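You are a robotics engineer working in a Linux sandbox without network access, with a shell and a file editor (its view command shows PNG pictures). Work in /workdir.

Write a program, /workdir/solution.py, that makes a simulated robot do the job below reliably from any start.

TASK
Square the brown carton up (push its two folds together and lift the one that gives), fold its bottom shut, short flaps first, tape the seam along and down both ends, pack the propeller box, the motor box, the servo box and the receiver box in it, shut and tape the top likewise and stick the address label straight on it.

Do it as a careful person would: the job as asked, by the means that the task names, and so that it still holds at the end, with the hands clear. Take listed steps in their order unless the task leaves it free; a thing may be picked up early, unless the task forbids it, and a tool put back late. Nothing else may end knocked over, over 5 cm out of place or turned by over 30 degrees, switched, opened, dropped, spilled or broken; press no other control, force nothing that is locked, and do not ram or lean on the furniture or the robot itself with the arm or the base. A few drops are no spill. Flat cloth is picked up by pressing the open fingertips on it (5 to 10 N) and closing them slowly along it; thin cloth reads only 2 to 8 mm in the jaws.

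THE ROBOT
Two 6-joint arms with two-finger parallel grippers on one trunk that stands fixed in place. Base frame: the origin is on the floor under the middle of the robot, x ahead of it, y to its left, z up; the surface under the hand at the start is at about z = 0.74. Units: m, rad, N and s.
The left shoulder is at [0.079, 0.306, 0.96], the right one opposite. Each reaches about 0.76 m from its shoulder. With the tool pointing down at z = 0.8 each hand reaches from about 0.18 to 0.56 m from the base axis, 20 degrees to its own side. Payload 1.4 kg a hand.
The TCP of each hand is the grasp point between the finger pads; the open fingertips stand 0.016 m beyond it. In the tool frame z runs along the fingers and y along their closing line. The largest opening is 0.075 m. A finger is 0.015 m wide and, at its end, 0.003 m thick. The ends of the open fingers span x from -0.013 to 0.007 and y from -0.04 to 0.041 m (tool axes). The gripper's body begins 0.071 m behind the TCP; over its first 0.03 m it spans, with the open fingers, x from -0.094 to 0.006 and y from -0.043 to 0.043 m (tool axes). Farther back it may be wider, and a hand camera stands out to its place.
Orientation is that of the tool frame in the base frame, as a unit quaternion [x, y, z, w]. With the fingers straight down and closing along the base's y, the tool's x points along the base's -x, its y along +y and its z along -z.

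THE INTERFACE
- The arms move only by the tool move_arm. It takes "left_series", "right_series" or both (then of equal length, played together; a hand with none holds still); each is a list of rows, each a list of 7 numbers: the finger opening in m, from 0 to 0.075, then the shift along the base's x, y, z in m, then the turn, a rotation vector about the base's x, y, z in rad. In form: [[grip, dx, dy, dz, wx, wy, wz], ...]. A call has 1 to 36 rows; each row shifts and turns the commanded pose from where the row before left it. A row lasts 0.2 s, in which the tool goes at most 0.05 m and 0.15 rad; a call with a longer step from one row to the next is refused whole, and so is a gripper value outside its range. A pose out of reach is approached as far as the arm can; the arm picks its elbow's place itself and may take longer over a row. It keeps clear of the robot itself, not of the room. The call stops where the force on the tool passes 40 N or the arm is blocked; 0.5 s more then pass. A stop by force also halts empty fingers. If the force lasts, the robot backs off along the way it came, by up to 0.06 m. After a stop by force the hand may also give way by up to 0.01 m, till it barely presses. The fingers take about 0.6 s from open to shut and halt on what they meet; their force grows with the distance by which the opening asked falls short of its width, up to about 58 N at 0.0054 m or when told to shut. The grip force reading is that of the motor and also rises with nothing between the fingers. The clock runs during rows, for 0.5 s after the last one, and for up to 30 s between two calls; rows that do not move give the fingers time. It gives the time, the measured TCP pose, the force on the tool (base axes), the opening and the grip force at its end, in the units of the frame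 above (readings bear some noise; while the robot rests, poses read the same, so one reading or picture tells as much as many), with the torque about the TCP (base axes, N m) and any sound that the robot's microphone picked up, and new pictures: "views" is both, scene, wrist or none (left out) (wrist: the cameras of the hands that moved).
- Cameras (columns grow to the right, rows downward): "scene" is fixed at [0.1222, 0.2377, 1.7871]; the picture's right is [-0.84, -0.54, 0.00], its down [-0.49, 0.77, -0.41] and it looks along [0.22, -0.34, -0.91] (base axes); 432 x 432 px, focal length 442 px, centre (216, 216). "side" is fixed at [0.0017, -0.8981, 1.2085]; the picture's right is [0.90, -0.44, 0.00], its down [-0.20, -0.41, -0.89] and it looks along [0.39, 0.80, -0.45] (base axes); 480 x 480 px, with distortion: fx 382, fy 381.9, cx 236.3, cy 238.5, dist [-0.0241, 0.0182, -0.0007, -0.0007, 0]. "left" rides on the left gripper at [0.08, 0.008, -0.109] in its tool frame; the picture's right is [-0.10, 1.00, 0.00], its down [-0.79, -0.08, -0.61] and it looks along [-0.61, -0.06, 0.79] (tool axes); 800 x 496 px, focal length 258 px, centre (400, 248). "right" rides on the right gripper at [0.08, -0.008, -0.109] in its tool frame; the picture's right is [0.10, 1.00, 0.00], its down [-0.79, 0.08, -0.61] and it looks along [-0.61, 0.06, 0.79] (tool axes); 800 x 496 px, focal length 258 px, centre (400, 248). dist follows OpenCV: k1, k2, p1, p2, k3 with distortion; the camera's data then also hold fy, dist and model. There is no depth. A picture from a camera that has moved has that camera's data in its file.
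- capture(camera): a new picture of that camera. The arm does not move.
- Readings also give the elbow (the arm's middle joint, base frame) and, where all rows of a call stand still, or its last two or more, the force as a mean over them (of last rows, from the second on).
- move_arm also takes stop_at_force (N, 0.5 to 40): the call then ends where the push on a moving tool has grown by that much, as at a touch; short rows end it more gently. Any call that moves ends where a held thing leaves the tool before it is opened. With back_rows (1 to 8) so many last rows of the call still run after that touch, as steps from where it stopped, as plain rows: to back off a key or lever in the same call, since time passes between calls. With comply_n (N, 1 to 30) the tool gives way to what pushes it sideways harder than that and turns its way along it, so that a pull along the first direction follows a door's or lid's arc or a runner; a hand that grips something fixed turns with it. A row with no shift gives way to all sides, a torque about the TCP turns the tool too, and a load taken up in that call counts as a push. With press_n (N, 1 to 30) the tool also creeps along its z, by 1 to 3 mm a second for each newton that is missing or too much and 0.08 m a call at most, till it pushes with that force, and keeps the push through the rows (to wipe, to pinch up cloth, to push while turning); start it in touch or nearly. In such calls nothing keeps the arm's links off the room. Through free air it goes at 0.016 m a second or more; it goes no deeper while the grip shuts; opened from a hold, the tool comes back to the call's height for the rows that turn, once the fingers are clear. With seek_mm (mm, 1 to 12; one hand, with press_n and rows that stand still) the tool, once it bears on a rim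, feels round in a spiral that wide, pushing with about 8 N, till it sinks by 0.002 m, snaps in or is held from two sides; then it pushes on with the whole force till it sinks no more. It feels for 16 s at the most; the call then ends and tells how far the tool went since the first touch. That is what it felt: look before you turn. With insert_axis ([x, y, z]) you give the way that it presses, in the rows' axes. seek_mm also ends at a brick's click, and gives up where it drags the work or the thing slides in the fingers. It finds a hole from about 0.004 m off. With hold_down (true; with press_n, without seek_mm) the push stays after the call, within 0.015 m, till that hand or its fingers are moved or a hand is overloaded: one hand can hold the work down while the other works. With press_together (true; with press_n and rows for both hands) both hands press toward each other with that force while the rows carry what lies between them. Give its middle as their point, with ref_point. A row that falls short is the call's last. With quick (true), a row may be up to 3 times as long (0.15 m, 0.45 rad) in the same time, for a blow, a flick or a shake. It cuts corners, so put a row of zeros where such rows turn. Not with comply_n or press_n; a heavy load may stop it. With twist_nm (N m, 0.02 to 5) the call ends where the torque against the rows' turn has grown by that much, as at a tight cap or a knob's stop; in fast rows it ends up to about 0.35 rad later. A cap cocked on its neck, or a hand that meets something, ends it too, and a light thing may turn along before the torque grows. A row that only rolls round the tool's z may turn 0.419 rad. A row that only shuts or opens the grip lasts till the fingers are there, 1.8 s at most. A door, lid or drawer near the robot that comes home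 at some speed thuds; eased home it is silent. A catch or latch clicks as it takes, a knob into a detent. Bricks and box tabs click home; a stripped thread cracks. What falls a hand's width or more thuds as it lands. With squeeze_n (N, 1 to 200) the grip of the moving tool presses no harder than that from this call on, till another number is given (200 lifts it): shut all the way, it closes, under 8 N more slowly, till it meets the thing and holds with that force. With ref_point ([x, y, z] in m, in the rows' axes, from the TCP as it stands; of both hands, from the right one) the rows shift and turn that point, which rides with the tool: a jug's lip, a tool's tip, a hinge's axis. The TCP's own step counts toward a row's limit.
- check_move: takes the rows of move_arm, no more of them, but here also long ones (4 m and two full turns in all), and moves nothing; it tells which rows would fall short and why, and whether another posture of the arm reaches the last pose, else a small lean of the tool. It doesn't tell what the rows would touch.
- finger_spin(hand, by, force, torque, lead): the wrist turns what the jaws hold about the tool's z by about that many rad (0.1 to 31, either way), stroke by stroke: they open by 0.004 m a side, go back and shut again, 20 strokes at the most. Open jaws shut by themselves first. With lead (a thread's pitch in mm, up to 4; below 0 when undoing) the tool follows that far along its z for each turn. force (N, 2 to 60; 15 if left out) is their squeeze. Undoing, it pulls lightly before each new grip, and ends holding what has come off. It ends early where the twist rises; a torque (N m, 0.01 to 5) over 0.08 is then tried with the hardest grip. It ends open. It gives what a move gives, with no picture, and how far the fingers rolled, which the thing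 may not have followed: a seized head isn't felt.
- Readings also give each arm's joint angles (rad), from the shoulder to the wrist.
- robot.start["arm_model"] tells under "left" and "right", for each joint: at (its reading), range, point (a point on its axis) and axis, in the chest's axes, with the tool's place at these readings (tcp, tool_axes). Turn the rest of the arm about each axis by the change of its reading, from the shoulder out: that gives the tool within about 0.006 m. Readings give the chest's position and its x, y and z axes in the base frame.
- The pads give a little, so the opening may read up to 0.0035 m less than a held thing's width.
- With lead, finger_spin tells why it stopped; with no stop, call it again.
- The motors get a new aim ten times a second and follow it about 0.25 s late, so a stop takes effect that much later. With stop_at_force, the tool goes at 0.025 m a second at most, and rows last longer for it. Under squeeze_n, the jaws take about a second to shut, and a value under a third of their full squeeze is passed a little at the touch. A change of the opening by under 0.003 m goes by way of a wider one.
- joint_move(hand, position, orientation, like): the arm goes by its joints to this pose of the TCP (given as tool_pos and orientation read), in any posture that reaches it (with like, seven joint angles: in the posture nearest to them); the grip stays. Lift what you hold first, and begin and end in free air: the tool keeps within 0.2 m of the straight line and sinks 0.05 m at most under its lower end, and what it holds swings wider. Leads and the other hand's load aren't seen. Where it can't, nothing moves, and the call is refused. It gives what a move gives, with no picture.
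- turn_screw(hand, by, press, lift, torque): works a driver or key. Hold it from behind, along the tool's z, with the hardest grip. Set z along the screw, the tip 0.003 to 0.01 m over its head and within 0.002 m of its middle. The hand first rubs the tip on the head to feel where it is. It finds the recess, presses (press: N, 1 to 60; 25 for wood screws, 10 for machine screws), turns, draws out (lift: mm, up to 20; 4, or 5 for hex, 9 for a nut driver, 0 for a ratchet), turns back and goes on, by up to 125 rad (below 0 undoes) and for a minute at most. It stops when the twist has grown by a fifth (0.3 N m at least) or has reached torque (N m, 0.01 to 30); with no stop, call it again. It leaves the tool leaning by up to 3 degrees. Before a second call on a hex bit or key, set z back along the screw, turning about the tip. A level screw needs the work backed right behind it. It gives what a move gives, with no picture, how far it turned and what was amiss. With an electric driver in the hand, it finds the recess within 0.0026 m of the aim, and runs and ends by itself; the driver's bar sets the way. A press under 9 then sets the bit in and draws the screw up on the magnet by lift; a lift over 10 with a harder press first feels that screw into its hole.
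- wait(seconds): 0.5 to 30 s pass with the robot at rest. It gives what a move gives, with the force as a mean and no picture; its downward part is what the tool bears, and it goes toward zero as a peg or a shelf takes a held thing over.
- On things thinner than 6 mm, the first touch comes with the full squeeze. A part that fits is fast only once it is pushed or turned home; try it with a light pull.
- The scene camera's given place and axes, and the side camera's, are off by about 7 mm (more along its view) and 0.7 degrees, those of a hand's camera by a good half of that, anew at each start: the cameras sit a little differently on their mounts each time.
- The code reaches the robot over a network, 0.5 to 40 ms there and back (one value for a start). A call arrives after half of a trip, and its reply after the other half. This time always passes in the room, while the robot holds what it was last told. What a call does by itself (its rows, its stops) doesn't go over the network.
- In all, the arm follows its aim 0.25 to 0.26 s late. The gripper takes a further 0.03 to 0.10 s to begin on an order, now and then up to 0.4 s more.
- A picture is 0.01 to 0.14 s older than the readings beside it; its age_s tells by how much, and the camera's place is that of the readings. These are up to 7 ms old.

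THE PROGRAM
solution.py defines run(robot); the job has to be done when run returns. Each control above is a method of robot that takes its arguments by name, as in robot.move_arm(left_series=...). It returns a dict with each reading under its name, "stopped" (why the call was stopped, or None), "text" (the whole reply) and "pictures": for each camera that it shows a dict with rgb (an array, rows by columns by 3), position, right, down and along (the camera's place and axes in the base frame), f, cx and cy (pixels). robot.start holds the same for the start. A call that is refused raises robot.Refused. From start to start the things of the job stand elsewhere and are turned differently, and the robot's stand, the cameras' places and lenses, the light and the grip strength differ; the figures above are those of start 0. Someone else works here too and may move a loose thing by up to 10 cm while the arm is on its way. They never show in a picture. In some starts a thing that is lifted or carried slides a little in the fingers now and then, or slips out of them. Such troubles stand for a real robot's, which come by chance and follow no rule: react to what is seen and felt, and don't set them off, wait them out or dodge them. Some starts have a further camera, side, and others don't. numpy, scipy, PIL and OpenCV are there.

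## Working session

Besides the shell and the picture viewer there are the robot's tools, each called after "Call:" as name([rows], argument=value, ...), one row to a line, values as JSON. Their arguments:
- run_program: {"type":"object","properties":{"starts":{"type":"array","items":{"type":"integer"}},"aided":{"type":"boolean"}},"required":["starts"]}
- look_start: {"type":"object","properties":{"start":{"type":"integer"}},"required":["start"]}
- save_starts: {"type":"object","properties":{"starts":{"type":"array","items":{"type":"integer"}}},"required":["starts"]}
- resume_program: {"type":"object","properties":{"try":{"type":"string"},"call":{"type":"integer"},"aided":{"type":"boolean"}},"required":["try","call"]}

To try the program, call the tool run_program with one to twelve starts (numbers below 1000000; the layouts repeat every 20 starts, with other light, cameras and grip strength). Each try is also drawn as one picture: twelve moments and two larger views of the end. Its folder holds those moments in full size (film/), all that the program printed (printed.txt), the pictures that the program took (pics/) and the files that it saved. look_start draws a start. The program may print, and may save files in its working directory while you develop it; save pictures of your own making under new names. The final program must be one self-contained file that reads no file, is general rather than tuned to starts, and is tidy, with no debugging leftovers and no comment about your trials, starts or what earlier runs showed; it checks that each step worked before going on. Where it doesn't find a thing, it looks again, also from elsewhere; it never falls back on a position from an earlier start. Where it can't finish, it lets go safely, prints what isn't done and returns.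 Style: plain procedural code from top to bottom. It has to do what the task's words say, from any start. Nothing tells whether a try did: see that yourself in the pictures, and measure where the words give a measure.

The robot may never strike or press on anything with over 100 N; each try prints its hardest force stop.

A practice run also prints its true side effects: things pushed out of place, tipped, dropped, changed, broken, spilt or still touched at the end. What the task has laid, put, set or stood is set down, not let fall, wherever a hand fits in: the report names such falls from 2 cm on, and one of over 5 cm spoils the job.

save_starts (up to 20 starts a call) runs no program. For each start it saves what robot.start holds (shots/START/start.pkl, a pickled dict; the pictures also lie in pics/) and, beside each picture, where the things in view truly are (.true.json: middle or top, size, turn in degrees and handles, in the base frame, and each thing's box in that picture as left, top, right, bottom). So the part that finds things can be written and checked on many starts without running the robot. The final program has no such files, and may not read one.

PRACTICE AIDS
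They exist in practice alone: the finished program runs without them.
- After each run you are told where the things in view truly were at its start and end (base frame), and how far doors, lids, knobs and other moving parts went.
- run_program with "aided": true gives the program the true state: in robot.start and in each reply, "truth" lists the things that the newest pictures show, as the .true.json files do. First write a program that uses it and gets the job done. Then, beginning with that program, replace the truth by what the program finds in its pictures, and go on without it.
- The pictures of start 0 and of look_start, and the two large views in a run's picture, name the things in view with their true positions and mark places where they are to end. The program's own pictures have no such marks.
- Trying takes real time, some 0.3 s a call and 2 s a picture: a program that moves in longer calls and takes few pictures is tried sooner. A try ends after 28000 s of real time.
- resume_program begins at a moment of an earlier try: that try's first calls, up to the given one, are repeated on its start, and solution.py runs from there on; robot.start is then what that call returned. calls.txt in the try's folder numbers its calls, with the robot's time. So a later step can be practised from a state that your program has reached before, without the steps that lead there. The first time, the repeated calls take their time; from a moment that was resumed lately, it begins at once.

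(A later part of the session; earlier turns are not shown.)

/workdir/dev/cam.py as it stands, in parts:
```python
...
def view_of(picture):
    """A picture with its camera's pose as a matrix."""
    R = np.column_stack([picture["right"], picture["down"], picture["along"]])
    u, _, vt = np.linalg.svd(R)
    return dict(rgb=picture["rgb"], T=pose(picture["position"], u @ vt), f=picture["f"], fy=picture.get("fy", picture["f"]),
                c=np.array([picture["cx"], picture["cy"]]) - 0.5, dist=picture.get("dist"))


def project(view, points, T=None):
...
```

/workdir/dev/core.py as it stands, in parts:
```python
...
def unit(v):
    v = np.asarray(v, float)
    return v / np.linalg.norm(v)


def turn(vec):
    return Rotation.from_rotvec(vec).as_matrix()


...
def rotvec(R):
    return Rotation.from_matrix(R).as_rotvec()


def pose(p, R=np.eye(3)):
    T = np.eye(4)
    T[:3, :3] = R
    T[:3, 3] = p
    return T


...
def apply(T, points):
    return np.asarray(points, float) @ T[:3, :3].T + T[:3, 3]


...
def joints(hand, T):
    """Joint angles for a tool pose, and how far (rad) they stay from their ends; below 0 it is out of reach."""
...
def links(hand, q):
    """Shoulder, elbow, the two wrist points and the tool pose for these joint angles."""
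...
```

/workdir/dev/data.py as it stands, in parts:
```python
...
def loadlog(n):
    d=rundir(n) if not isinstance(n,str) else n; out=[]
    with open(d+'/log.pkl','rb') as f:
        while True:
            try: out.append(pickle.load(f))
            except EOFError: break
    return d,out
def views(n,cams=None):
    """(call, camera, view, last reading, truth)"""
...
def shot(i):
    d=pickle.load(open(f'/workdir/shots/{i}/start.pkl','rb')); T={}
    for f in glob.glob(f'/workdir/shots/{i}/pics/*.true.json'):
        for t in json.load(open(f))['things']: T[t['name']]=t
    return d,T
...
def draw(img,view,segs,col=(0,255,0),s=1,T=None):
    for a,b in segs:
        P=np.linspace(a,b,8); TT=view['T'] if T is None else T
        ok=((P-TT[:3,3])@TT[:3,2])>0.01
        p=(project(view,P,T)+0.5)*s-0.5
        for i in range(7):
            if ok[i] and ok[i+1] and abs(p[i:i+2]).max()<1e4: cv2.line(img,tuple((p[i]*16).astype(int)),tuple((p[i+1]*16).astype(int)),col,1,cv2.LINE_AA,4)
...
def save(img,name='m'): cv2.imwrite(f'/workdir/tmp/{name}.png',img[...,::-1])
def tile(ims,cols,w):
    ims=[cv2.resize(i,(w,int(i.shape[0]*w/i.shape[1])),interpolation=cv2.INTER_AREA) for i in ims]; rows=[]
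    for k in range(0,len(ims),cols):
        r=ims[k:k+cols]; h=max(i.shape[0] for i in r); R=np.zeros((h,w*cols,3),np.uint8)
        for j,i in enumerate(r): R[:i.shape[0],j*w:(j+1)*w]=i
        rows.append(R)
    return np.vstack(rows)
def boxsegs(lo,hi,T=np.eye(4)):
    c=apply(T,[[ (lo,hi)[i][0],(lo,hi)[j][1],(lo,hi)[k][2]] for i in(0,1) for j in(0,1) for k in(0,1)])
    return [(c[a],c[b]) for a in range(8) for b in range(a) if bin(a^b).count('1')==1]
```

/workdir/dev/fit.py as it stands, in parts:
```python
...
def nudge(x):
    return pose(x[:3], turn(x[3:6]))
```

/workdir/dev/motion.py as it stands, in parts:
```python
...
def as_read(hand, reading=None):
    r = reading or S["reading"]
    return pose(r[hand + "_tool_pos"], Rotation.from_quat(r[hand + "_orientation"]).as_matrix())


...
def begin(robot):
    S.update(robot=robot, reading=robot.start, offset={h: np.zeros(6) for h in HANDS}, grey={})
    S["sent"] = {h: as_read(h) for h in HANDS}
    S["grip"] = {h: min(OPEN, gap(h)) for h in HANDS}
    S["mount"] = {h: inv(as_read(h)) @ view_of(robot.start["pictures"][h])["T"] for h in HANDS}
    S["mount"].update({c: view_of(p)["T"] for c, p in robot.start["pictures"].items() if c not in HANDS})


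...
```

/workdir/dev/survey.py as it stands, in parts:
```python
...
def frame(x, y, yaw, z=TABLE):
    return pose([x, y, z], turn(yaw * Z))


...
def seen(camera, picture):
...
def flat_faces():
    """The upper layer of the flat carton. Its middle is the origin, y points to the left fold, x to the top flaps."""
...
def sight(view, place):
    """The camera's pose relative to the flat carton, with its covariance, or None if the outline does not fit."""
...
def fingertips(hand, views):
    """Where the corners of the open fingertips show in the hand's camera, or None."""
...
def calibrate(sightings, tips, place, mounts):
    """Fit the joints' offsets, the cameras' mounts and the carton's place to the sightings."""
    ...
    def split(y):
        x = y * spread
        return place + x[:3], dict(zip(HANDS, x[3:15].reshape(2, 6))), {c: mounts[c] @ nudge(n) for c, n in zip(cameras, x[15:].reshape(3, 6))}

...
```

Call:
run_program(starts=[2,9,0,1], aided=true)

```text
start 2: the program ran to its end; ended at 80 s after 33 calls; force stops 0; side effects: none; picture: runs/007_start2/film.png
truly, at the start (base frame, m): brown carton middle [0.401, -0.038, 0.742], turned -103.0 degrees; propeller box middle [0.577, -0.165, 0.757], turned -105.0 degrees; brown carton inside top [0.357, -0.029, 0.828], turned -103.0 degrees; motor box middle [0.305, 0.18, 0.76], turned 82.0 degrees; servo box middle [0.456, 0.267, 0.758], turned -66.0 degrees; receiver box middle [0.465, 0.155, 0.753], turned 115.0 degrees; address label middle [0.581, 0.193, 0.815], turned -103.0 degrees; brown carton back bottom flap middle [0.272, -0.184, 0.752], turned to 0.0 degrees (shut 90.0, open 0.0); brown carton back wall middle [0.364, -0.204, 0.752], turned to 178.0 degrees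 (shut 90.0, open 0.0); brown carton front bottom flap middle [0.309, -0.018, 0.742], turned to 0.0 degrees (shut 90.0, open 0.0); brown carton right bottom flap middle [0.268, -0.219, 0.745], turned to -0.0 degrees (shut 90.0, open 0.0); brown carton left bottom flap middle [0.321, 0.016, 0.749], turned to 0.0 degrees (shut 90.0, open 0.0); brown carton right wall middle [0.356, -0.239, 0.745], turned to 2.0 degrees (shut 90.0, open 0.0); brown carton left wall middle [0.409, -0.004, 0.749], turned to 2.0 degrees (shut 90.0, open 0.0); brown carton back top flap middle [0.455, -0.225, 0.752], turned to 0.0 degrees (shut 90.0, open 0.0); brown carton front top flap middle [0.493, -0.059, 0.742], turned to 0.0 degrees (shut 90.0, open 0.0)
truly, at the end (base frame, m): brown carton middle [0.401, -0.038, 0.742], turned -103.0 degrees; propeller box middle [0.577, -0.165, 0.757], turned -105.0 degrees; brown carton inside top [0.357, -0.029, 0.828], turned -103.0 degrees; motor box middle [0.305, 0.18, 0.76], turned 82.0 degrees; servo box middle [0.456, 0.267, 0.758], turned -66.0 degrees; receiver box middle [0.465, 0.155, 0.753], turned 115.0 degrees; address label middle [0.581, 0.193, 0.815], turned -103.0 degrees; red tape gun middle [0.34, -0.461, 0.769], turned -3.0 degrees; brown carton right wall middle [0.356, -0.239, 0.745], turned to 2.0 degrees (shut 90.0, open 0.0); brown carton right bottom flap middle [0.268, -0.219, 0.745], turned to -0.0 degrees (shut 90.0, open 0.0); brown carton right top flap middle [0.444, -0.258, 0.745], turned to -0.0 degrees (shut 90.0, open 0.0); brown carton back wall middle [0.364, -0.204, 0.752], turned to 178.0 degrees (shut 90.0, open 0.0); brown carton back bottom flap middle [0.272, -0.184, 0.752], turned to 0.0 degrees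 (shut 90.0, open 0.0); folded t-shirt middle [0.063, -0.777, 0.769], turned 169.0 degrees; brown carton back top flap middle [0.455, -0.225, 0.752], turned to 0.0 degrees (shut 90.0, open 0.0); folded t-shirt middle [0.072, -0.782, 0.749], turned 166.0 degrees
truly, parts that move: brown carton back bottom flap turns from 90 (shut) to 0 (open) degrees: 0 at the start, 0 to 0 on the way, 0 at the end; brown carton back wall turns from 90 (shut) to 0 (open) degrees: 178 at the start, 178 to 178 on the way, 178 at the end; brown carton front bottom flap turns from 90 (shut) to 0 (open) degrees: 0 at the start, 0 to 0 on the way, 0 at the end; brown carton right bottom flap turns from 90 (shut) to 0 (open) degrees: -0 at the start, -0 to -0 on the way, -0 at the end; brown carton left bottom flap turns from 90 (shut) to 0 (open) degrees: 0 at the start, 0 to 0 on the way, 0 at the end; brown carton right wall turns from 90 (shut) to 0 (open) degrees: 2 at the start, 2 to 2 on the way, 2 at the end; brown carton left wall turns from 90 (shut) to 0 (open) degrees: 2 at the start, 2 to 2 on the way, 2 at the end; brown carton back top flap turns from 90 (shut) to 0 (open) degrees: 0 at the start, 0 to 0 on the way, 0 at the end

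start 9: the program ran to its end; ended at 77 s after 31 calls; force stops 0; side effects: none; picture: runs/007_start9/film.png
truly, at the start (base frame, m): brown carton middle [0.351, -0.138, 0.742], turned -103.0 degrees; propeller box middle [0.527, -0.265, 0.757], turned -105.0 degrees; brown carton inside top [0.307, -0.129, 0.828], turned -103.0 degrees; motor box middle [0.307, 0.159, 0.76], turned -92.0 degrees; servo box middle [0.42, 0.175, 0.758], turned 164.0 degrees; receiver box middle [0.417, 0.083, 0.753], turned -35.0 degrees; address label middle [0.531, 0.093, 0.815], turned -103.0 degrees; brown carton back wall middle [0.314, -0.304, 0.752], turned to 178.0 degrees (shut 90.0, open 0.0); brown carton back bottom flap middle [0.222, -0.284, 0.752], turned to 0.0 degrees (shut 90.0, open 0.0); brown carton back top flap middle [0.405, -0.325, 0.752], turned to 0.0 degrees (shut 90.0, open 0.0); brown carton right wall middle [0.306, -0.339, 0.745], turned to 2.0 degrees (shut 90.0, open 0.0); brown carton left wall middle [0.359, -0.104, 0.749], turned to 2.0 degrees (shut 90.0, open 0.0); brown carton front bottom flap middle [0.259, -0.118, 0.742], turned to 0.0 degrees (shut 90.0, open 0.0); brown carton front top flap middle [0.443, -0.159, 0.742], turned to 0.0 degrees (shut 90.0, open 0.0); brown carton right bottom flap middle [0.218, -0.319, 0.745], turned to -0.0 degrees (shut 90.0, open 0.0); brown carton right top flap middle [0.394, -0.358, 0.745], turned to -0.0 degrees (shut 90.0, open 0.0)
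truly, at the end (base frame, m): brown carton middle [0.351, -0.138, 0.742], turned -103.0 degrees; propeller box middle [0.527, -0.265, 0.757], turned -105.0 degrees; brown carton inside top [0.307, -0.129, 0.828], turned -103.0 degrees; motor box middle [0.307, 0.159, 0.76], turned -92.0 degrees; servo box middle [0.42, 0.175, 0.758], turned 164.0 degrees; receiver box middle [0.417, 0.083, 0.753], turned -35.0 degrees; address label middle [0.531, 0.093, 0.815], turned -103.0 degrees; red tape gun middle [0.29, -0.561, 0.769], turned -3.0 degrees; brown carton right wall middle [0.306, -0.339, 0.745], turned to 2.0 degrees (shut 90.0, open 0.0); brown carton right top flap middle [0.394, -0.358, 0.745], turned to -0.0 degrees (shut 90.0, open 0.0); brown carton back wall middle [0.314, -0.304, 0.752], turned to 178.0 degrees (shut 90.0, open 0.0); brown carton right bottom flap middle [0.218, -0.319, 0.745], turned to -0.0 degrees (shut 90.0, open 0.0); brown carton back top flap middle [0.405, -0.325, 0.752], turned to 0.0 degrees (shut 90.0, open 0.0); brown carton back bottom flap middle [0.222, -0.284, 0.752], turned to 0.0 degrees (shut 90.0, open 0.0); brown carton front top flap middle [0.443, -0.159, 0.742], turned to 0.0 degrees (shut 90.0, open 0.0); brown carton front bottom flap middle [0.259, -0.118, 0.742], turned to 0.0 degrees (shut 90.0, open 0.0)
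truly, parts that move: brown carton back wall turns from 90 (shut) to 0 (open) degrees: 178 at the start, 178 to 178 on the way, 178 at the end; brown carton back bottom flap turns from 90 (shut) to 0 (open) degrees: 0 at the start, 0 to 0 on the way, 0 at the end; brown carton back top flap turns from 90 (shut) to 0 (open) degrees: 0 at the start, 0 to 0 on the way, 0 at the end; brown carton right wall turns from 90 (shut) to 0 (open) degrees: 2 at the start, 2 to 2 on the way, 2 at the end; brown carton left wall turns from 90 (shut) to 0 (open) degrees: 2 at the start, 2 to 2 on the way, 2 at the end; brown carton front bottom flap turns from 90 (shut) to 0 (open) degrees: 0 at the start, 0 to 0 on the way, 0 at the end; brown carton front top flap turns from 90 (shut) to 0 (open) degrees: 0 at the start, 0 to 0 on the way, 0 at the end; brown carton right bottom flap turns from 90 (shut) to 0 (open) degrees: -0 at the start, -0 to -0 on the way, -0 at the end

start 0: the program ran to its end; ended at 74 s after 29 calls; force stops 0; side effects: none; picture: runs/007_start0/film.png
truly, at the start (base frame, m): brown carton middle [0.351, -0.188, 0.742], turned -103.0 degrees; propeller box middle [0.527, -0.315, 0.757], turned -105.0 degrees; brown carton inside top [0.307, -0.179, 0.828], turned -103.0 degrees; motor box middle [0.255, -0.001, 0.76], turned -68.0 degrees; servo box middle [0.357, 0.136, 0.758], turned -91.0 degrees; receiver box middle [0.425, 0.016, 0.753], turned 159.0 degrees; address label middle [0.531, 0.043, 0.815], turned -103.0 degrees; brown carton back wall middle [0.314, -0.354, 0.752], turned to 178.0 degrees (shut 90.0, open 0.0); brown carton back bottom flap middle [0.222, -0.334, 0.752], turned to 0.0 degrees (shut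 90.0, open 0.0); brown carton front bottom flap middle [0.259, -0.168, 0.742], turned to 0.0 degrees (shut 90.0, open 0.0); brown carton left wall middle [0.359, -0.154, 0.749], turned to 2.0 degrees (shut 90.0, open 0.0); brown carton left bottom flap middle [0.271, -0.134, 0.749], turned to 0.0 degrees (shut 90.0, open 0.0); brown carton right wall middle [0.306, -0.389, 0.745], turned to 2.0 degrees (shut 90.0, open 0.0); brown carton right bottom flap middle [0.218, -0.369, 0.745], turned to -0.0 degrees (shut 90.0, open 0.0); brown carton back top flap middle [0.405, -0.375, 0.752], turned to 0.0 degrees (shut 90.0, open 0.0); brown carton front top flap middle [0.443, -0.209, 0.742], turned to 0.0 degrees (shut 90.0, open 0.0)
truly, at the end (base frame, m): brown carton middle [0.351, -0.188, 0.742], turned -103.0 degrees; propeller box middle [0.527, -0.315, 0.757], turned -105.0 degrees; brown carton inside top [0.307, -0.179, 0.828], turned -103.0 degrees; motor box middle [0.255, -0.001, 0.76], turned -68.0 degrees; servo box middle [0.357, 0.136, 0.758], turned -91.0 degrees; receiver box middle [0.425, 0.016, 0.753], turned 159.0 degrees; address label middle [0.531, 0.043, 0.815], turned -103.0 degrees; red tape gun middle [0.29, -0.611, 0.769], turned -3.0 degrees; brown carton right wall middle [0.306, -0.389, 0.745], turned to 2.0 degrees (shut 90.0, open 0.0); brown carton back wall middle [0.314, -0.354, 0.752], turned to 178.0 degrees (shut 90.0, open 0.0); brown carton right bottom flap middle [0.218, -0.369, 0.745], turned to -0.0 degrees (shut 90.0, open 0.0); brown carton right top flap middle [0.394, -0.408, 0.745], turned to -0.0 degrees (shut 90.0, open 0.0); brown carton back bottom flap middle [0.222, -0.334, 0.752], turned to 0.0 degrees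 (shut 90.0, open 0.0); brown carton back top flap middle [0.405, -0.375, 0.752], turned to 0.0 degrees (shut 90.0, open 0.0); brown carton front bottom flap middle [0.259, -0.168, 0.742], turned to 0.0 degrees (shut 90.0, open 0.0); brown carton front top flap middle [0.443, -0.209, 0.742], turned to 0.0 degrees (shut 90.0, open 0.0)
truly, parts that move: brown carton back wall turns from 90 (shut) to 0 (open) degrees: 178 at the start, 178 to 178 on the way, 178 at the end; brown carton back bottom flap turns from 90 (shut) to 0 (open) degrees: 0 at the start, 0 to 0 on the way, 0 at the end; brown carton front bottom flap turns from 90 (shut) to 0 (open) degrees: 0 at the start, 0 to 0 on the way, 0 at the end; brown carton left wall turns from 90 (shut) to 0 (open) degrees: 2 at the start, 2 to 2 on the way, 2 at the end; brown carton left bottom flap turns from 90 (shut) to 0 (open) degrees: 0 at the start, 0 to 0 on the way, 0 at the end; brown carton right wall turns from 90 (shut) to 0 (open) degrees: 2 at the start, 2 to 2 on the way, 2 at the end; brown carton right bottom flap turns from 90 (shut) to 0 (open) degrees: -0 at the start, -0 to -0 on the way, -0 at the end; brown carton back top flap turns from 90 (shut) to 0 (open) degrees: 0 at the start, 0 to 0 on the way, 0 at the end

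start 1: the program ran to its end; ended at 84 s after 33 calls; force stops 0; side effects: none; picture: runs/007_start1/film.png
truly, at the start (base frame, m): brown carton middle [0.351, 0.012, 0.742], turned -103.0 degrees; propeller box middle [0.527, -0.115, 0.757], turned -105.0 degrees; brown carton inside top [0.307, 0.021, 0.828], turned -103.0 degrees; motor box middle [0.291, 0.357, 0.76], turned -96.0 degrees; servo box middle [0.386, 0.182, 0.758], turned -29.0 degrees; receiver box middle [0.397, 0.271, 0.753], turned -80.0 degrees; address label middle [0.531, 0.243, 0.815], turned -103.0 degrees; red tape gun middle [0.29, -0.411, 0.769], turned -3.0 degrees; brown carton right wall middle [0.306, -0.189, 0.745], turned to 2.0 degrees (shut 90.0, open 0.0); brown carton right top flap middle [0.394, -0.208, 0.745], turned to -0.0 degrees (shut 90.0, open 0.0); brown carton back wall middle [0.314, -0.154, 0.752], turned to 178.0 degrees (shut 90.0, open 0.0); brown carton right bottom flap middle [0.218, -0.169, 0.745], turned to -0.0 degrees (shut 90.0, open 0.0); brown carton back top flap middle [0.405, -0.175, 0.752], turned to 0.0 degrees (shut 90.0, open 0.0); brown carton back bottom flap middle [0.222, -0.134, 0.752], turned to 0.0 degrees (shut 90.0, open 0.0); washing basket middle [0.394, -0.752, 0.775], turned 167.0 degrees
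truly, at the end (base frame, m): brown carton middle [0.351, 0.012, 0.742], turned -103.0 degrees; propeller box middle [0.527, -0.115, 0.757], turned -105.0 degrees; brown carton inside top [0.307, 0.021, 0.828], turned -103.0 degrees; motor box middle [0.291, 0.357, 0.76], turned -96.0 degrees; servo box middle [0.386, 0.182, 0.758], turned -29.0 degrees; receiver box middle [0.397, 0.271, 0.753], turned -80.0 degrees; address label middle [0.531, 0.243, 0.815], turned -103.0 degrees; red tape gun middle [0.29, -0.411, 0.769], turned -3.0 degrees; washing basket middle [0.394, -0.752, 0.775], turned 167.0 degrees; brown carton right top flap middle [0.394, -0.208, 0.745], turned to -0.0 degrees (shut 90.0, open 0.0); brown carton right wall middle [0.306, -0.189, 0.745], turned to 2.0 degrees (shut 90.0, open 0.0); brown carton right bottom flap middle [0.218, -0.169, 0.745], turned to -0.0 degrees (shut 90.0, open 0.0); label feeder middle [0.557, 0.237, 0.777], turned -103.0 degrees; brown carton back wall middle [0.314, -0.154, 0.752], turned to 178.0 degrees (shut 90.0, open 0.0); brown carton back top flap middle [0.405, -0.175, 0.752], turned to 0.0 degrees (shut 90.0, open 0.0); folded t-shirt middle [0.013, -0.727, 0.769], turned 169.0 degrees
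truly, parts that move: brown carton right wall turns from 90 (shut) to 0 (open) degrees: 2 at the start, 2 to 2 on the way, 2 at the end; brown carton right top flap turns from 90 (shut) to 0 (open) degrees: -0 at the start, -0 to -0 on the way, -0 at the end; brown carton back wall turns from 90 (shut) to 0 (open) degrees: 178 at the start, 178 to 178 on the way, 178 at the end; brown carton right bottom flap turns from 90 (shut) to 0 (open) degrees: -0 at the start, -0 to -0 on the way, -0 at the end; brown carton back top flap turns from 90 (shut) to 0 (open) degrees: 0 at the start, 0 to 0 on the way, 0 at the end; brown carton back bottom flap turns from 90 (shut) to 0 (open) degrees: 0 at the start, 0 to 0 on the way, 0 at the end; brown carton left wall turns from 90 (shut) to 0 (open) degrees: 2 at the start, 2 to 2 on the way, 2 at the end; brown carton left bottom flap turns from 90 (shut) to 0 (open) degrees: 0 at the start, 0 to 0 on the way, 0 at the end
```

```bash
cd /workdir; for d in runs/007_*; do echo $d; grep -v "^left True\|^right True" $d/log.txt; done
```

```text
runs/007_start0
[ 0.3234 -0.2715 -0.2353] [0.8 0.3 0.9 0.9 0.5 0.5 0.9 0.9 0.7 1.2 0.5 1.4 0.8] {'left': array([[333.6602, 217.5   ],
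       [481.074 , 205.5   ]]), 'right': array([[334.7695, 212.25  ],
       [478.0688, 224.    ]])}
left [ 0.7  0.3  0.2  2.5 -1.2  0. ] [-3.9  2.6  5.7] [-0.34  0.03  0.11]
right [-1.1 -0.3  0.7  1.2  1.6  0.6] [-3.  -0.4  3.3] [-0.28 -0.1   0.01]
scene 0.0 [-3.6  5.4 -7. ] [-0.48  0.03  0.34]
side 0.0 [0. 0. 0.] [0. 0. 0.]
err [-8.5 -0.7] -0.48210989205169336
== MARK surveyed call 29 wall 106
runs/007_start1
[ 0.3357 -0.0794 -0.274 ] [0.8 0.9 0.9 1.  1.3 1.6 1.1 0.9 0.9 1.3 0.6 1.8 0.5 0.7 1. ] {'left': array([[327.2516, 225.75  ],
       [460.7564, 214.25  ]]), 'right': array([[323.7361, 205.25  ],
       [475.8973, 219.    ]])}
left [-2.3  1.2 -2.1 -2.3  0.7  3.3] [ 2.5 -0.9 -7.9] [-0.34  0.22  0.27]
right [-1.9 -1.4  1.8 -0.2 -1.4  0.7] [-0.2  2.3 13.7] [ 0.17  0.12 -0.13]
scene 0.0 [-5.3 -5.1  4.2] [0.43 0.51 3.43]
side 0.0 [0. 0. 0.] [0. 0. 0.]
err [ 3.8 -8.5] -2.699326951744338
== MARK surveyed call 33 wall 137
runs/007_start2
[ 0.379  -0.1217 -0.224 ] [0.2 1.6 1.8 0.8 0.8 1.1 1.6 2.2 1.2 0.7 1.4 0.8 1.  3.5 1.1] {'left': array([[323.0074, 220.25  ],
       [468.1229, 206.75  ]]), 'right': array([[331.3517, 213.25  ],
       [468.8465, 225.25  ]])}
left [-0.1  0.1  0.2  0.6  0.4 -1.7] [2.9 2.5 2.8] [ 0.04 -0.3  -0.15]
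right [-0.4 -0.7  0.9  0.   0.7  0.4] [ 0.5  0.9 -1.3] [ 0.4  -0.29 -0.25]
scene 0.0 [-1.1  1.5 -7.7] [0.   0.46 0.14]
side 0.0 [0. 0. 0.] [0. 0. 0.]
err [-2.8 -0.9] 0.16508028189625795
== MARK surveyed call 33 wall 115
runs/007_start9
[ 0.3146 -0.2224 -0.2311] [1.4 0.8 1.3 1.5 1.1 1.6 2.8 0.6 0.6 1.1 0.8 0.6 1.1 0.8] {'left': array([[328.6986, 213.    ],
       [459.7585, 202.    ]]), 'right': array([[335.8567, 216.75  ],
       [477.1707, 229.5   ]])}
left [ 0.7 -1.3  1.4  4.  -0.2 -2.7] [ 3.1  5.7 -6.4] [-0.23  0.27  0.03]
right [ 0.1 -0.   1.   2.7  0.8 -6.3] [-3.5 -2.7  0.3] [ 0.23  0.02 -0.14]
scene 0.0 [-2.6  2.  -3.2] [-0.45 -0.38  0.43]
side 0.0 [0. 0. 0.] [0. 0. 0.]
err [-17.2  -1.6] -0.2428070508822877
== MARK surveyed call 31 wall 120
```

```bash
cd /workdir/dev; cat > t_cal.py <<'EOF'
from data import *
from survey import *
import os,sys
class R: pass
def collect(d):
    f='/workdir/tmp/sight_'+os.path.basename(d)+'.pkl'
    if os.path.exists(f): return pickle.load(open(f,'rb'))
    out=[];V={h:[] for h in HANDS}; prev={}
    st,T=shot(int(d.split('start')[-1])%20); r=R(); r.start=st; begin(r); mounts=dict(S['mount'])
    c=T['brown carton']; yaw=np.radians(c['yaw']+90); o=apply(frame(*c['centre'][:2],yaw),[0,-0.085,0]); place=np.r_[o[:2],yaw]
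    _,L=loadlog(d); first=True
    for k,name,kw,e,_ in L:
        if 't' in e:
            S['reading']=e
            for h in HANDS:
                q=joints(h,as_read(h))[0]
                if h not in prev or np.abs(q-prev[h][0]).max()>0.01: prev[h]=(q,q-prev.get(h,(q,))[0])
        if k==0: mounts={c:(inv(as_read(c)) if c in HANDS else np.eye(4))@view_of(dict(p,rgb=0))['T'] for c,p in e['pictures'].items()}; S['mount']=dict(mounts); continue
        if '006_start9' in d and k>51: break
        for cam,p in e['pictures'].items():
            if cam=='side': continue
            v=seen(cam,dict(p,rgb=cv2.imread(f'{d}/p{k:03d}_{cam}.png')[...,::-1].copy())); s=sight(v,place)
            if cam in HANDS: V[cam].append(v)
            if s: out.append(s+(prev.get(cam,(0,0))[1],k))
    tips={h:fingertips(h,V[h]) for h in HANDS}
    tips={h:t and ({k:t[0][k] for k in('f','fy','c','dist')},t[1]) for h,t in tips.items()}
    D=dict(s=out,tips=tips,place=place,mounts=mounts); pickle.dump(D,open(f,'wb')); return D
def axes(h,q):
    sh,el,w1,w2,T=links(h,q); y=turn(q[0]*Z)@Y; d=unit(w2-w1); a5=-np.cross(y,d)
    return [(BASE[h],Z),(sh,y),(el,y),(w1,y),(w2,a5),(w2,T[:3,2])],(sh,el,w1,w2,T)
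def torque(h,q):
    ax,(sh,el,w1,w2,T)=axes(h,q)
    ms=[(1,1.3,(sh+el)/2),(2,1.0,(el+w1)/2),(3,0.45,(w1+w2)/2),(4,0.4,w2),(5,0.7,apply(T,[-0.035,0,-0.1]))]
    return np.array([sum(np.cross(c-p,-9.81*m*Z)@a for j,m,c in ms if j>=i) for i,(p,a) in enumerate(ax)])
if __name__=='__main__':
  for st,ds in ((2,['006_start2','007_start2']),(9,['006_start9','007_start9']),(0,['007_start0']),(1,['007_start1'])):
    Ds=[collect('/workdir/runs/'+d) for d in ds]
    for name,sel in [(d,[D]) for d,D in zip(ds,Ds)]+([('both',Ds)] if len(ds)>1 else []):
        D=sel[0]; s=[x[:4] for D_ in sel for x in D_['s']]
        at,mis=calibrate(s,D['tips'],D['place'],D['mounts'])
        print(name,len(s),[sum(x[0]==c for x in s) for c in('left','right','scene')],'err',np.round((at-D['place'])*[1e3,1e3,57.3],1),'misfit %.2f'%np.sqrt((mis**2).mean()),*[np.round(np.degrees(S['offset'][h]),1) for h in HANDS])
EOF
time python t_cal.py
```

```text
006_start2 43 [22, 20, 1] err [-3.1  3.3  0.6] misfit 1.58 [ 0.4 -0.1  0.7  0.9  0.2 -1.8] [-0.3 -0.4  0.9 -0.3  0.6  0.2]
007_start2 15 [7, 7, 1] err [-2.6 -0.9  0.2] misfit 1.53 [-0.1  0.1  0.2  0.6  0.4 -1.7] [-0.4 -0.6  0.9 -0.   0.7  0.4]
both 58 [29, 27, 2] err [-3.9  2.3  0.5] misfit 1.61 [ 0.2 -0.2  1.1  0.4  0.2 -1.7] [-0.1 -0.6  1.1 -0.3  0.6  0.4]
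006_start9 23 [21, 1, 1] err [-5.9 -0.8  0.7] misfit 1.19 [ 1.5 -0.6  0.6  3.6 -0.6 -2.6] [ 1.8  1.3  0.6  1.6  0.1 -4.6]
007_start9 14 [7, 6, 1] err [-17.4  -2.2  -0.9] misfit 1.00 [ 0.2 -0.2  0.7  3.6 -0.1 -2.5] [-0.3 -0.3  0.9  3.   0.8 -6.1]
both 37 [28, 7, 2] err [-18.1  -3.   -0.3] misfit 1.06 [ 0.2 -0.   0.7  3.5 -0.3 -3. ] [-0.4 -0.3  1.3  2.9  0.7 -6.5]
007_start0 13 [7, 5, 1] err [-7.  -0.1 -0.2] misfit 0.92 [ 0.8  0.1  0.4  2.6 -1.3 -0. ] [-1.2 -0.1  0.2  1.4  1.6  0.4]
007_start1 15 [7, 7, 1] err [ 3.  -5.9 -1.5] misfit 1.29 [-2.   0.2 -0.7 -3.   0.6  2.4] [-1.1 -0.5  0.8  0.2 -1.6  0.1]
real	1m2.277s
user	1m3.259s
sys	0m1.051s
```

```bash
cd /workdir/dev; cat > t_cal3.py <<'EOF'
from t_cal import *
def study(Ds,h,models,fixed=True):
    D=Ds[0]; s=[x for D_ in Ds for x in D_['s'] if x[0]==h]
    if len(s)<7: return
    play=np.diag([0.0012]*3+[0.005]*3)**2
    W=[np.linalg.inv(np.linalg.cholesky(x[3]+play)) for x in s]; Q=[joints(h,x[1])[0] for x in s]; tau=[torque(h,q) for q in Q]
    blocks=dict(off=[.05]*6,cam=[.004]*3+[.007]*3,hand=[.02]*3+[.06]*3,base=[.01]*3+[.02]*3,sag=[0,.005,.005,.02,.02,.02],play=[.01]*6,dir=[.01]*6,gain=[.03]*6,place=[.05,.05,.1,0,0,0])
    for m in models:
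        names=m.split(); sp=np.concatenate([blocks[n] for n in names])
        def f(y):
            x={n:np.zeros(6) for n in blocks}; x.update(zip(names,(y*sp).reshape(-1,6))); out=[]
            M=D['mounts'][h]@nudge(x['cam']); K=frame(*(D['place']+x['place'][:3])); B=pose(BASE[h])@nudge(x['base'])@pose(-BASE[h]); H=nudge(x['hand'])@M
            for e,w,q,t in zip(s,W,Q,tau):
                qq=q+x['off']+x['sag']*t+x['play']*np.tanh(t/0.05)+x['dir']*np.tanh(e[4]/0.02)+x['gain']*(q-[0,0.3,1.6,1,0,0])
                E=inv(K@e[2])@B@links(h,qq)[-1]@H; out.append(w@np.r_[E[:3,3],rotvec(E[:3,:3])])
            t=D['tips'][h]
            if t: out.append((project(t[0],TIPS,M)-t[1]).ravel()/1.2)
            return np.concatenate(out+[y])
        y=np.zeros(len(sp)); wt=np.ones(len(f(y)))
        for it in range(4):
            r=f(y); J=np.column_stack([(f(y+1e-4*e)-r)/1e-4 for e in np.eye(len(y))])
            if it>1: wt[:6*len(s)]=np.repeat(1/np.sqrt(1+(r[:6*len(s)].reshape(-1,6)**2).mean(1)/4),6)
            y-=np.linalg.lstsq(J*wt[:,None],r*wt,rcond=None)[0]
        r=f(y); x=(y*sp).reshape(-1,6)
        fmt=lambda n,v:np.round(v*([1e3]*3+[57.3]*3 if n in('cam','hand','base') else [1e3,1e3,57.3,0,0,0] if n=='place' else 57.3),1)
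        print('  ',h[0],len(s),'chi2 %.0f'%((r*wt)**2).sum(),*[f'{n}{fmt(n,v).tolist()}' for n,v in zip(names,x) if n!='cam'])
if __name__=='__main__':
  for st,ds in ((2,['006_start2','007_start2']),(9,['006_start9','007_start9'])):
    Ds=[collect('/workdir/runs/'+d) for d in ds]; print(st)
    for h in HANDS: study(Ds,h,['off cam','off cam place','hand cam','off hand cam','off cam base','off cam sag','off cam play','off cam dir','off cam gain','off cam sag play dir'])
EOF
time python t_cal3.py
```

```text
2
   l 29 chi2 261 off[0.5, 0.2, -0.0, 0.8, -0.0, -1.0]
   l 29 chi2 249 off[0.0, -0.3, 1.0, 0.4, 0.2, -1.8] place[-4.6, 0.8, 0.3, 0.0, 0.0, 0.0]
   l 29 chi2 351 hand[3.9, -1.4, -0.7, 0.4, 0.3, -1.3]
   l 29 chi2 259 off[0.5, 0.3, -0.1, 0.8, -0.0, -0.5] hand[1.5, -0.1, -2.0, -0.1, -0.1, -0.7]
   l 29 chi2 231 off[-0.4, -1.2, 1.0, 0.2, -0.1, -2.0] base[7.7, 2.7, 2.0, 1.1, 0.3, -0.1]
   l 29 chi2 238 off[0.5, 0.2, -1.1, 0.7, -0.0, -1.0] sag[0.0, -0.0, 0.2, 1.0, 1.6, 0.5]
   l 29 chi2 247 off[0.5, 0.2, -0.2, 0.9, 0.0, -1.0] play[-0.0, 0.0, -0.0, 0.2, 0.3, 0.3]
   l 29 chi2 183 off[0.5, 0.4, -0.4, 1.2, -0.1, -0.9] dir[0.0, -0.1, 0.1, -0.2, -0.5, -0.4]
   l 29 chi2 216 off[0.7, 0.0, -0.5, 1.3, -0.1, -0.8] gain[0.2, -0.3, -0.6, -2.0, -0.9, -0.3]
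   l 29 chi2 176 off[0.5, 0.1, -1.1, 1.2, -0.1, -0.9] sag[-0.0, 0.0, 0.1, 0.5, 0.1, 0.1] play[0.0, 0.0, -0.0, -0.0, 0.1, 0.3] dir[0.0, -0.1, 0.1, -0.1, -0.5, -0.4]
   r 27 chi2 249 off[-0.7, -0.4, 0.6, -0.1, 0.5, 0.3]
   r 27 chi2 243 off[-0.2, -0.7, 1.2, -0.3, 0.5, 0.5] place[-3.7, 2.1, 0.4, 0.0, 0.0, 0.0]
   r 27 chi2 295 hand[2.3, 0.7, -0.2, -0.1, 0.6, 0.9]
   r 27 chi2 244 off[-0.7, -0.4, 0.6, -0.1, 0.6, 0.1] hand[0.8, 0.2, -0.0, 0.3, 0.7, 0.2]
   r 27 chi2 239 off[-0.6, -0.7, 1.2, -0.3, 0.3, 0.4] base[2.2, 0.9, 0.5, 0.3, 0.2, -0.1]
   r 27 chi2 245 off[-0.7, -0.5, 1.1, 0.0, 0.6, 0.3] sag[-0.0, 0.0, -0.1, 0.7, 0.1, 0.7]
   r 27 chi2 234 off[-0.7, -0.6, 0.5, 0.1, 0.6, 0.3] play[0.0, 0.2, 0.0, 0.3, 0.1, 0.5]
   r 27 chi2 152 off[-0.7, -0.2, 0.2, 0.5, 0.6, 0.2] dir[0.1, 0.0, 0.1, -0.4, -0.3, -0.7]
   r 27 chi2 228 off[-0.6, -0.2, 0.2, 0.3, 0.6, 0.2] gain[-0.5, 0.3, 0.3, -0.7, -0.0, -0.2]
   r 27 chi2 147 off[-0.7, -0.3, 0.4, 0.5, 0.6, 0.2] sag[0.0, 0.0, -0.1, 0.2, -0.7, -0.0] play[-0.0, -0.1, 0.0, 0.1, 0.1, 0.2] dir[0.1, 0.0, 0.1, -0.3, -0.3, -0.6]
9
   l 28 chi2 212 off[2.1, 0.4, -0.6, 4.0, -0.6, -1.5]
   l 28 chi2 161 off[0.5, -0.1, 0.8, 3.4, -0.3, -2.8] place[-15.3, -1.5, -0.2, 0.0, 0.0, 0.0]
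   l 28 chi2 543 hand[17.0, -10.7, 3.9, 2.0, 0.4, -1.9]
   l 28 chi2 200 off[2.1, 0.5, -0.7, 4.1, -0.6, -0.7] hand[1.3, -0.1, 0.1, -0.8, -0.7, -1.0]
   l 28 chi2 141 off[0.2, 0.1, 1.2, 2.6, -0.8, -3.4] base[16.2, 4.3, 4.9, 0.5, -0.7, 0.0]
   l 28 chi2 208 off[2.1, 0.6, -1.1, 3.9, -0.6, -1.5] sag[-0.0, -0.0, 0.1, 0.4, 0.6, -0.3]
   l 28 chi2 212 off[2.1, 0.4, -0.6, 4.0, -0.6, -1.5] play[0.0, 0.0, -0.0, -0.1, 0.0, -0.0]
   l 28 chi2 189 off[2.1, 0.4, -0.8, 4.4, -0.6, -1.5] dir[0.1, -0.1, -0.0, -0.2, -0.2, -0.1]
   l 28 chi2 201 off[2.1, 0.4, -1.0, 4.4, -0.7, -1.5] gain[0.0, 0.2, 0.3, -0.5, -0.4, -0.0]
   l 28 chi2 187 off[2.1, 0.2, -1.0, 4.4, -0.6, -1.5] sag[-0.0, 0.0, 0.0, 0.4, 0.3, -0.0] play[0.0, 0.0, -0.0, -0.2, 0.1, -0.1] dir[0.1, -0.1, -0.0, -0.2, -0.1, -0.1]
   r 7 chi2 104 off[0.7, 2.6, -3.5, 4.3, 0.9, -5.9]
   r 7 chi2 40 off[-0.1, -0.2, 1.3, 2.9, 0.7, -6.9] place[-19.2, -2.2, 0.3, 0.0, 0.0, 0.0]
   r 7 chi2 136 hand[4.5, -1.9, -1.4, 0.6, 2.5, -6.0]
   r 7 chi2 84 off[0.1, 2.6, -7.6, 8.4, 0.5, -2.7] hand[-2.8, -2.0, 20.5, 0.1, 0.5, -3.8]
   r 7 chi2 38 off[-0.3, 0.2, 0.3, 4.1, 0.6, -6.8] base[17.9, 3.4, -6.0, 0.0, -0.7, -0.0]
   r 7 chi2 103 off[0.8, 4.2, -4.0, 4.7, 0.6, -5.9] sag[-0.0, -0.2, 0.1, 1.3, -2.5, -0.0]
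   r 7 chi2 97 off[0.7, 2.5, -3.1, 4.5, 0.4, -6.0] play[0.0, 0.1, -0.1, 0.5, -0.9, -0.0]
   r 7 chi2 100 off[0.6, 2.6, -3.3, 4.2, 0.5, -6.0] dir[-0.1, -0.1, 0.1, -0.3, 0.6, -0.0]
   r 7 chi2 81 off[0.5, 2.9, -3.4, 4.5, 0.3, -5.9] gain[-1.3, -2.3, -0.2, -0.7, 2.2, 0.0]
   r 7 chi2 96 off[0.7, 3.7, -3.8, 4.6, 0.5, -5.9] sag[0.0, -0.2, 0.1, 0.7, -1.1, 0.0] play[0.0, 0.1, -0.2, 0.2, -0.8, 0.1] dir[-0.1, 0.0, 0.0, -0.2, -0.2, -0.0]
real	0m25.818s
user	0m25.891s
sys	0m0.113s
```

```bash
cd /workdir/dev; cat > t_cal4.py <<'EOF'
from t_cal import *
d='/workdir/runs/007_start9'; D=collect(d); st,T=shot(9)
print({k:(v['centre'],v.get('yaw')) for k,v in T.items() if 'flap' not in k and 'wall' not in k})
K=frame(*D['place']); ims=[]
V={(k,c):v for k,c,v,r,t in views(d)}
for s in D['s'][:1]+D['s'][2:14:3]:
    v=V[(s[5],s[0])]; Tc=K@s[2]; sc=2 if s[0]=='scene' else 1
    img=big(v,sc); F=apply(K,flat_faces()); draw(img,v,[(f[i],f[(i+1)%4]) for f in F for i in range(4)],s=sc,T=Tc)
    for n,t in T.items():
        if n.endswith('box') or n=='label feeder':
            h=np.array(t['size'])/2; draw(img,v,boxsegs(-h,h,pose(t['centre'],rot(Z,t['yaw']))),(255,0,255),s=sc,T=Tc)
    draw(img,v,boxsegs(BEAM[0],BEAM[-1]),(0,255,255),s=sc,T=Tc)
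    ims.append(img if sc==2 else img[::-1,::-1])
save(tile(ims[1:],2,800))
EOF
python t_cal4.py
```

```text
Traceback (most recent call last):
  File "/workdir/dev/t_cal4.py", line 3, in <module>
    print({k:(v['centre'],v.get('yaw')) for k,v in T.items() if 'flap' not in k and 'wall' not in k})
              ~^^^^^^^^^^
KeyError: 'centre'
```

View /workdir/tmp/m.png

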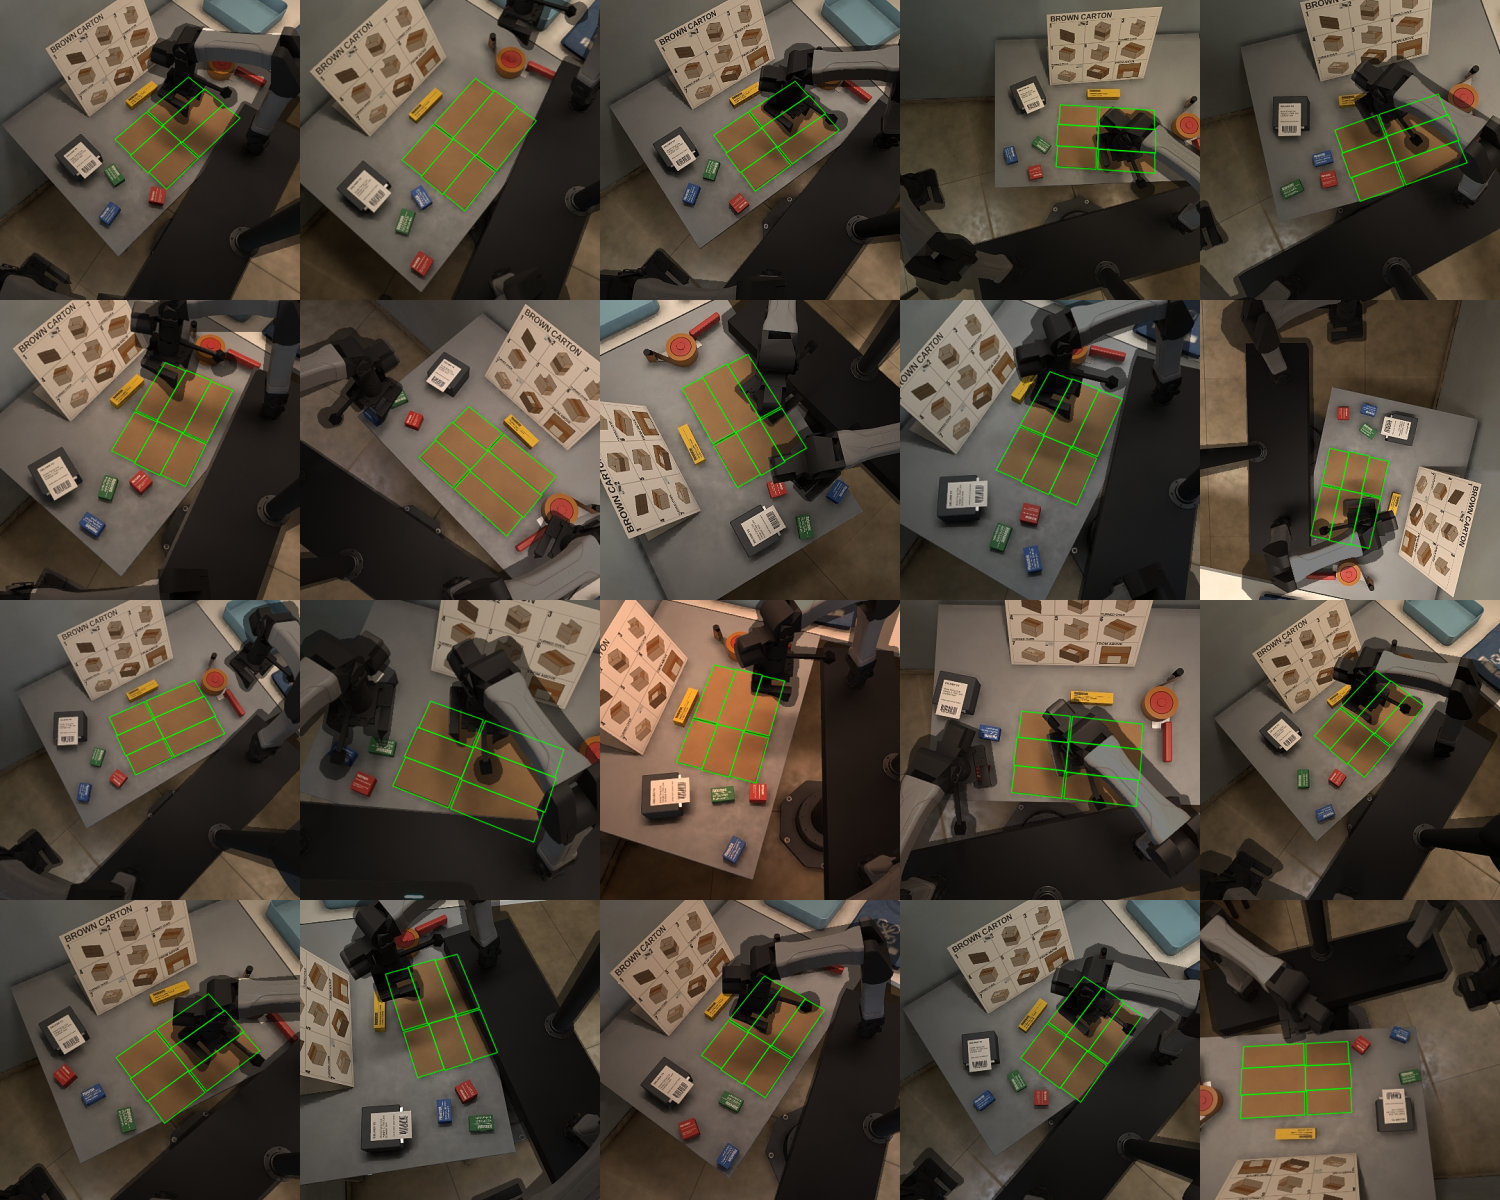

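```bash
cd /workdir/dev; sed -i "s/^print({k.*//" t_cal4.py; python t_cal4.py && python -c "
from data import *
st,T=shot(9)
for k in('motor box','brown carton','address label','brown carton inside'): print(T.get(k))"
```

```text
{'name': 'motor box', 'centre': [0.307, 0.159, 0.76], 'size': [0.052, 0.052, 0.04], 'yaw': -92.0, 'tilt': 0, 'foot_top_z': [0.74, 0.78], 'box': [186, 131, 251, 177]}
{'name': 'brown carton', 'centre': [0.351, -0.138, 0.742], 'size': [0.24, 0.101, 0.004], 'yaw': -103.0, 'tilt': 0, 'foot_top_z': [0.74, 0.743], 'box': [0, 138, 152, 220]}
{'name': 'address label', 'centre': [0.531, 0.093, 0.815], 'size': [0.076, 0.114, 0.0], 'yaw': -103.0, 'tilt': 0, 'foot_top_z': [0.814, 0.816], 'box': [186, 263, 240, 314]}
{'name': 'brown carton inside', 'top': [0.307, -0.129, 0.828], 'size': [0.228, 0.158], 'yaw': -103.0}
```

View /workdir/tmp/m.png

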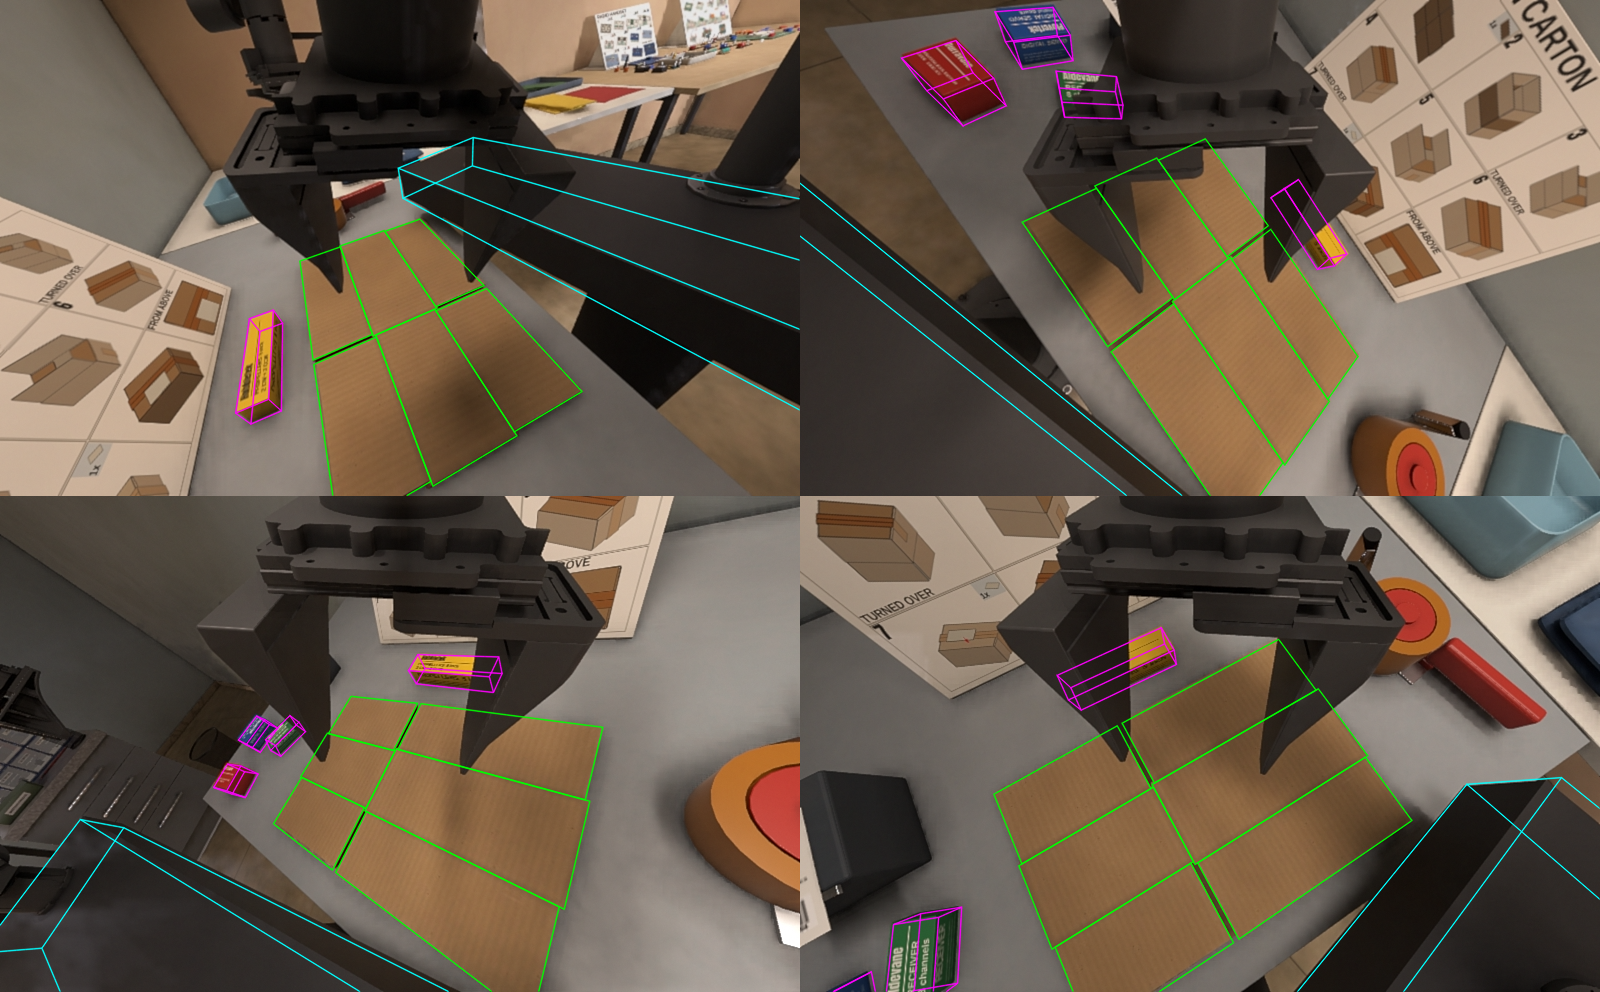

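```bash
cd /workdir/dev; cat > t_cal4.py <<'EOF'
from t_cal import *
ims=[]
for n in (2,1,0):
  d=f'/workdir/runs/007_start{n}'; D=collect(d); st,T=shot(n)
  K=frame(*D['place'])
  V={(k,c):v for k,c,v,r,t in views(d)}
  for s in [D['s'][2],D['s'][-1]]:
    v=V[(s[5],s[0])]; Tc=K@s[2]; sc=1
    img=big(v,sc); img=(255*(img/255.)**0.6).astype(np.uint8)
    draw(img,v,boxsegs(BEAM[0],BEAM[-1]),(0,255,255),s=sc,T=Tc)
    ims.append(img[::-1,::-1])
save(tile(ims,2,700))
EOF
python t_cal4.py
```

```text
(no output)
```

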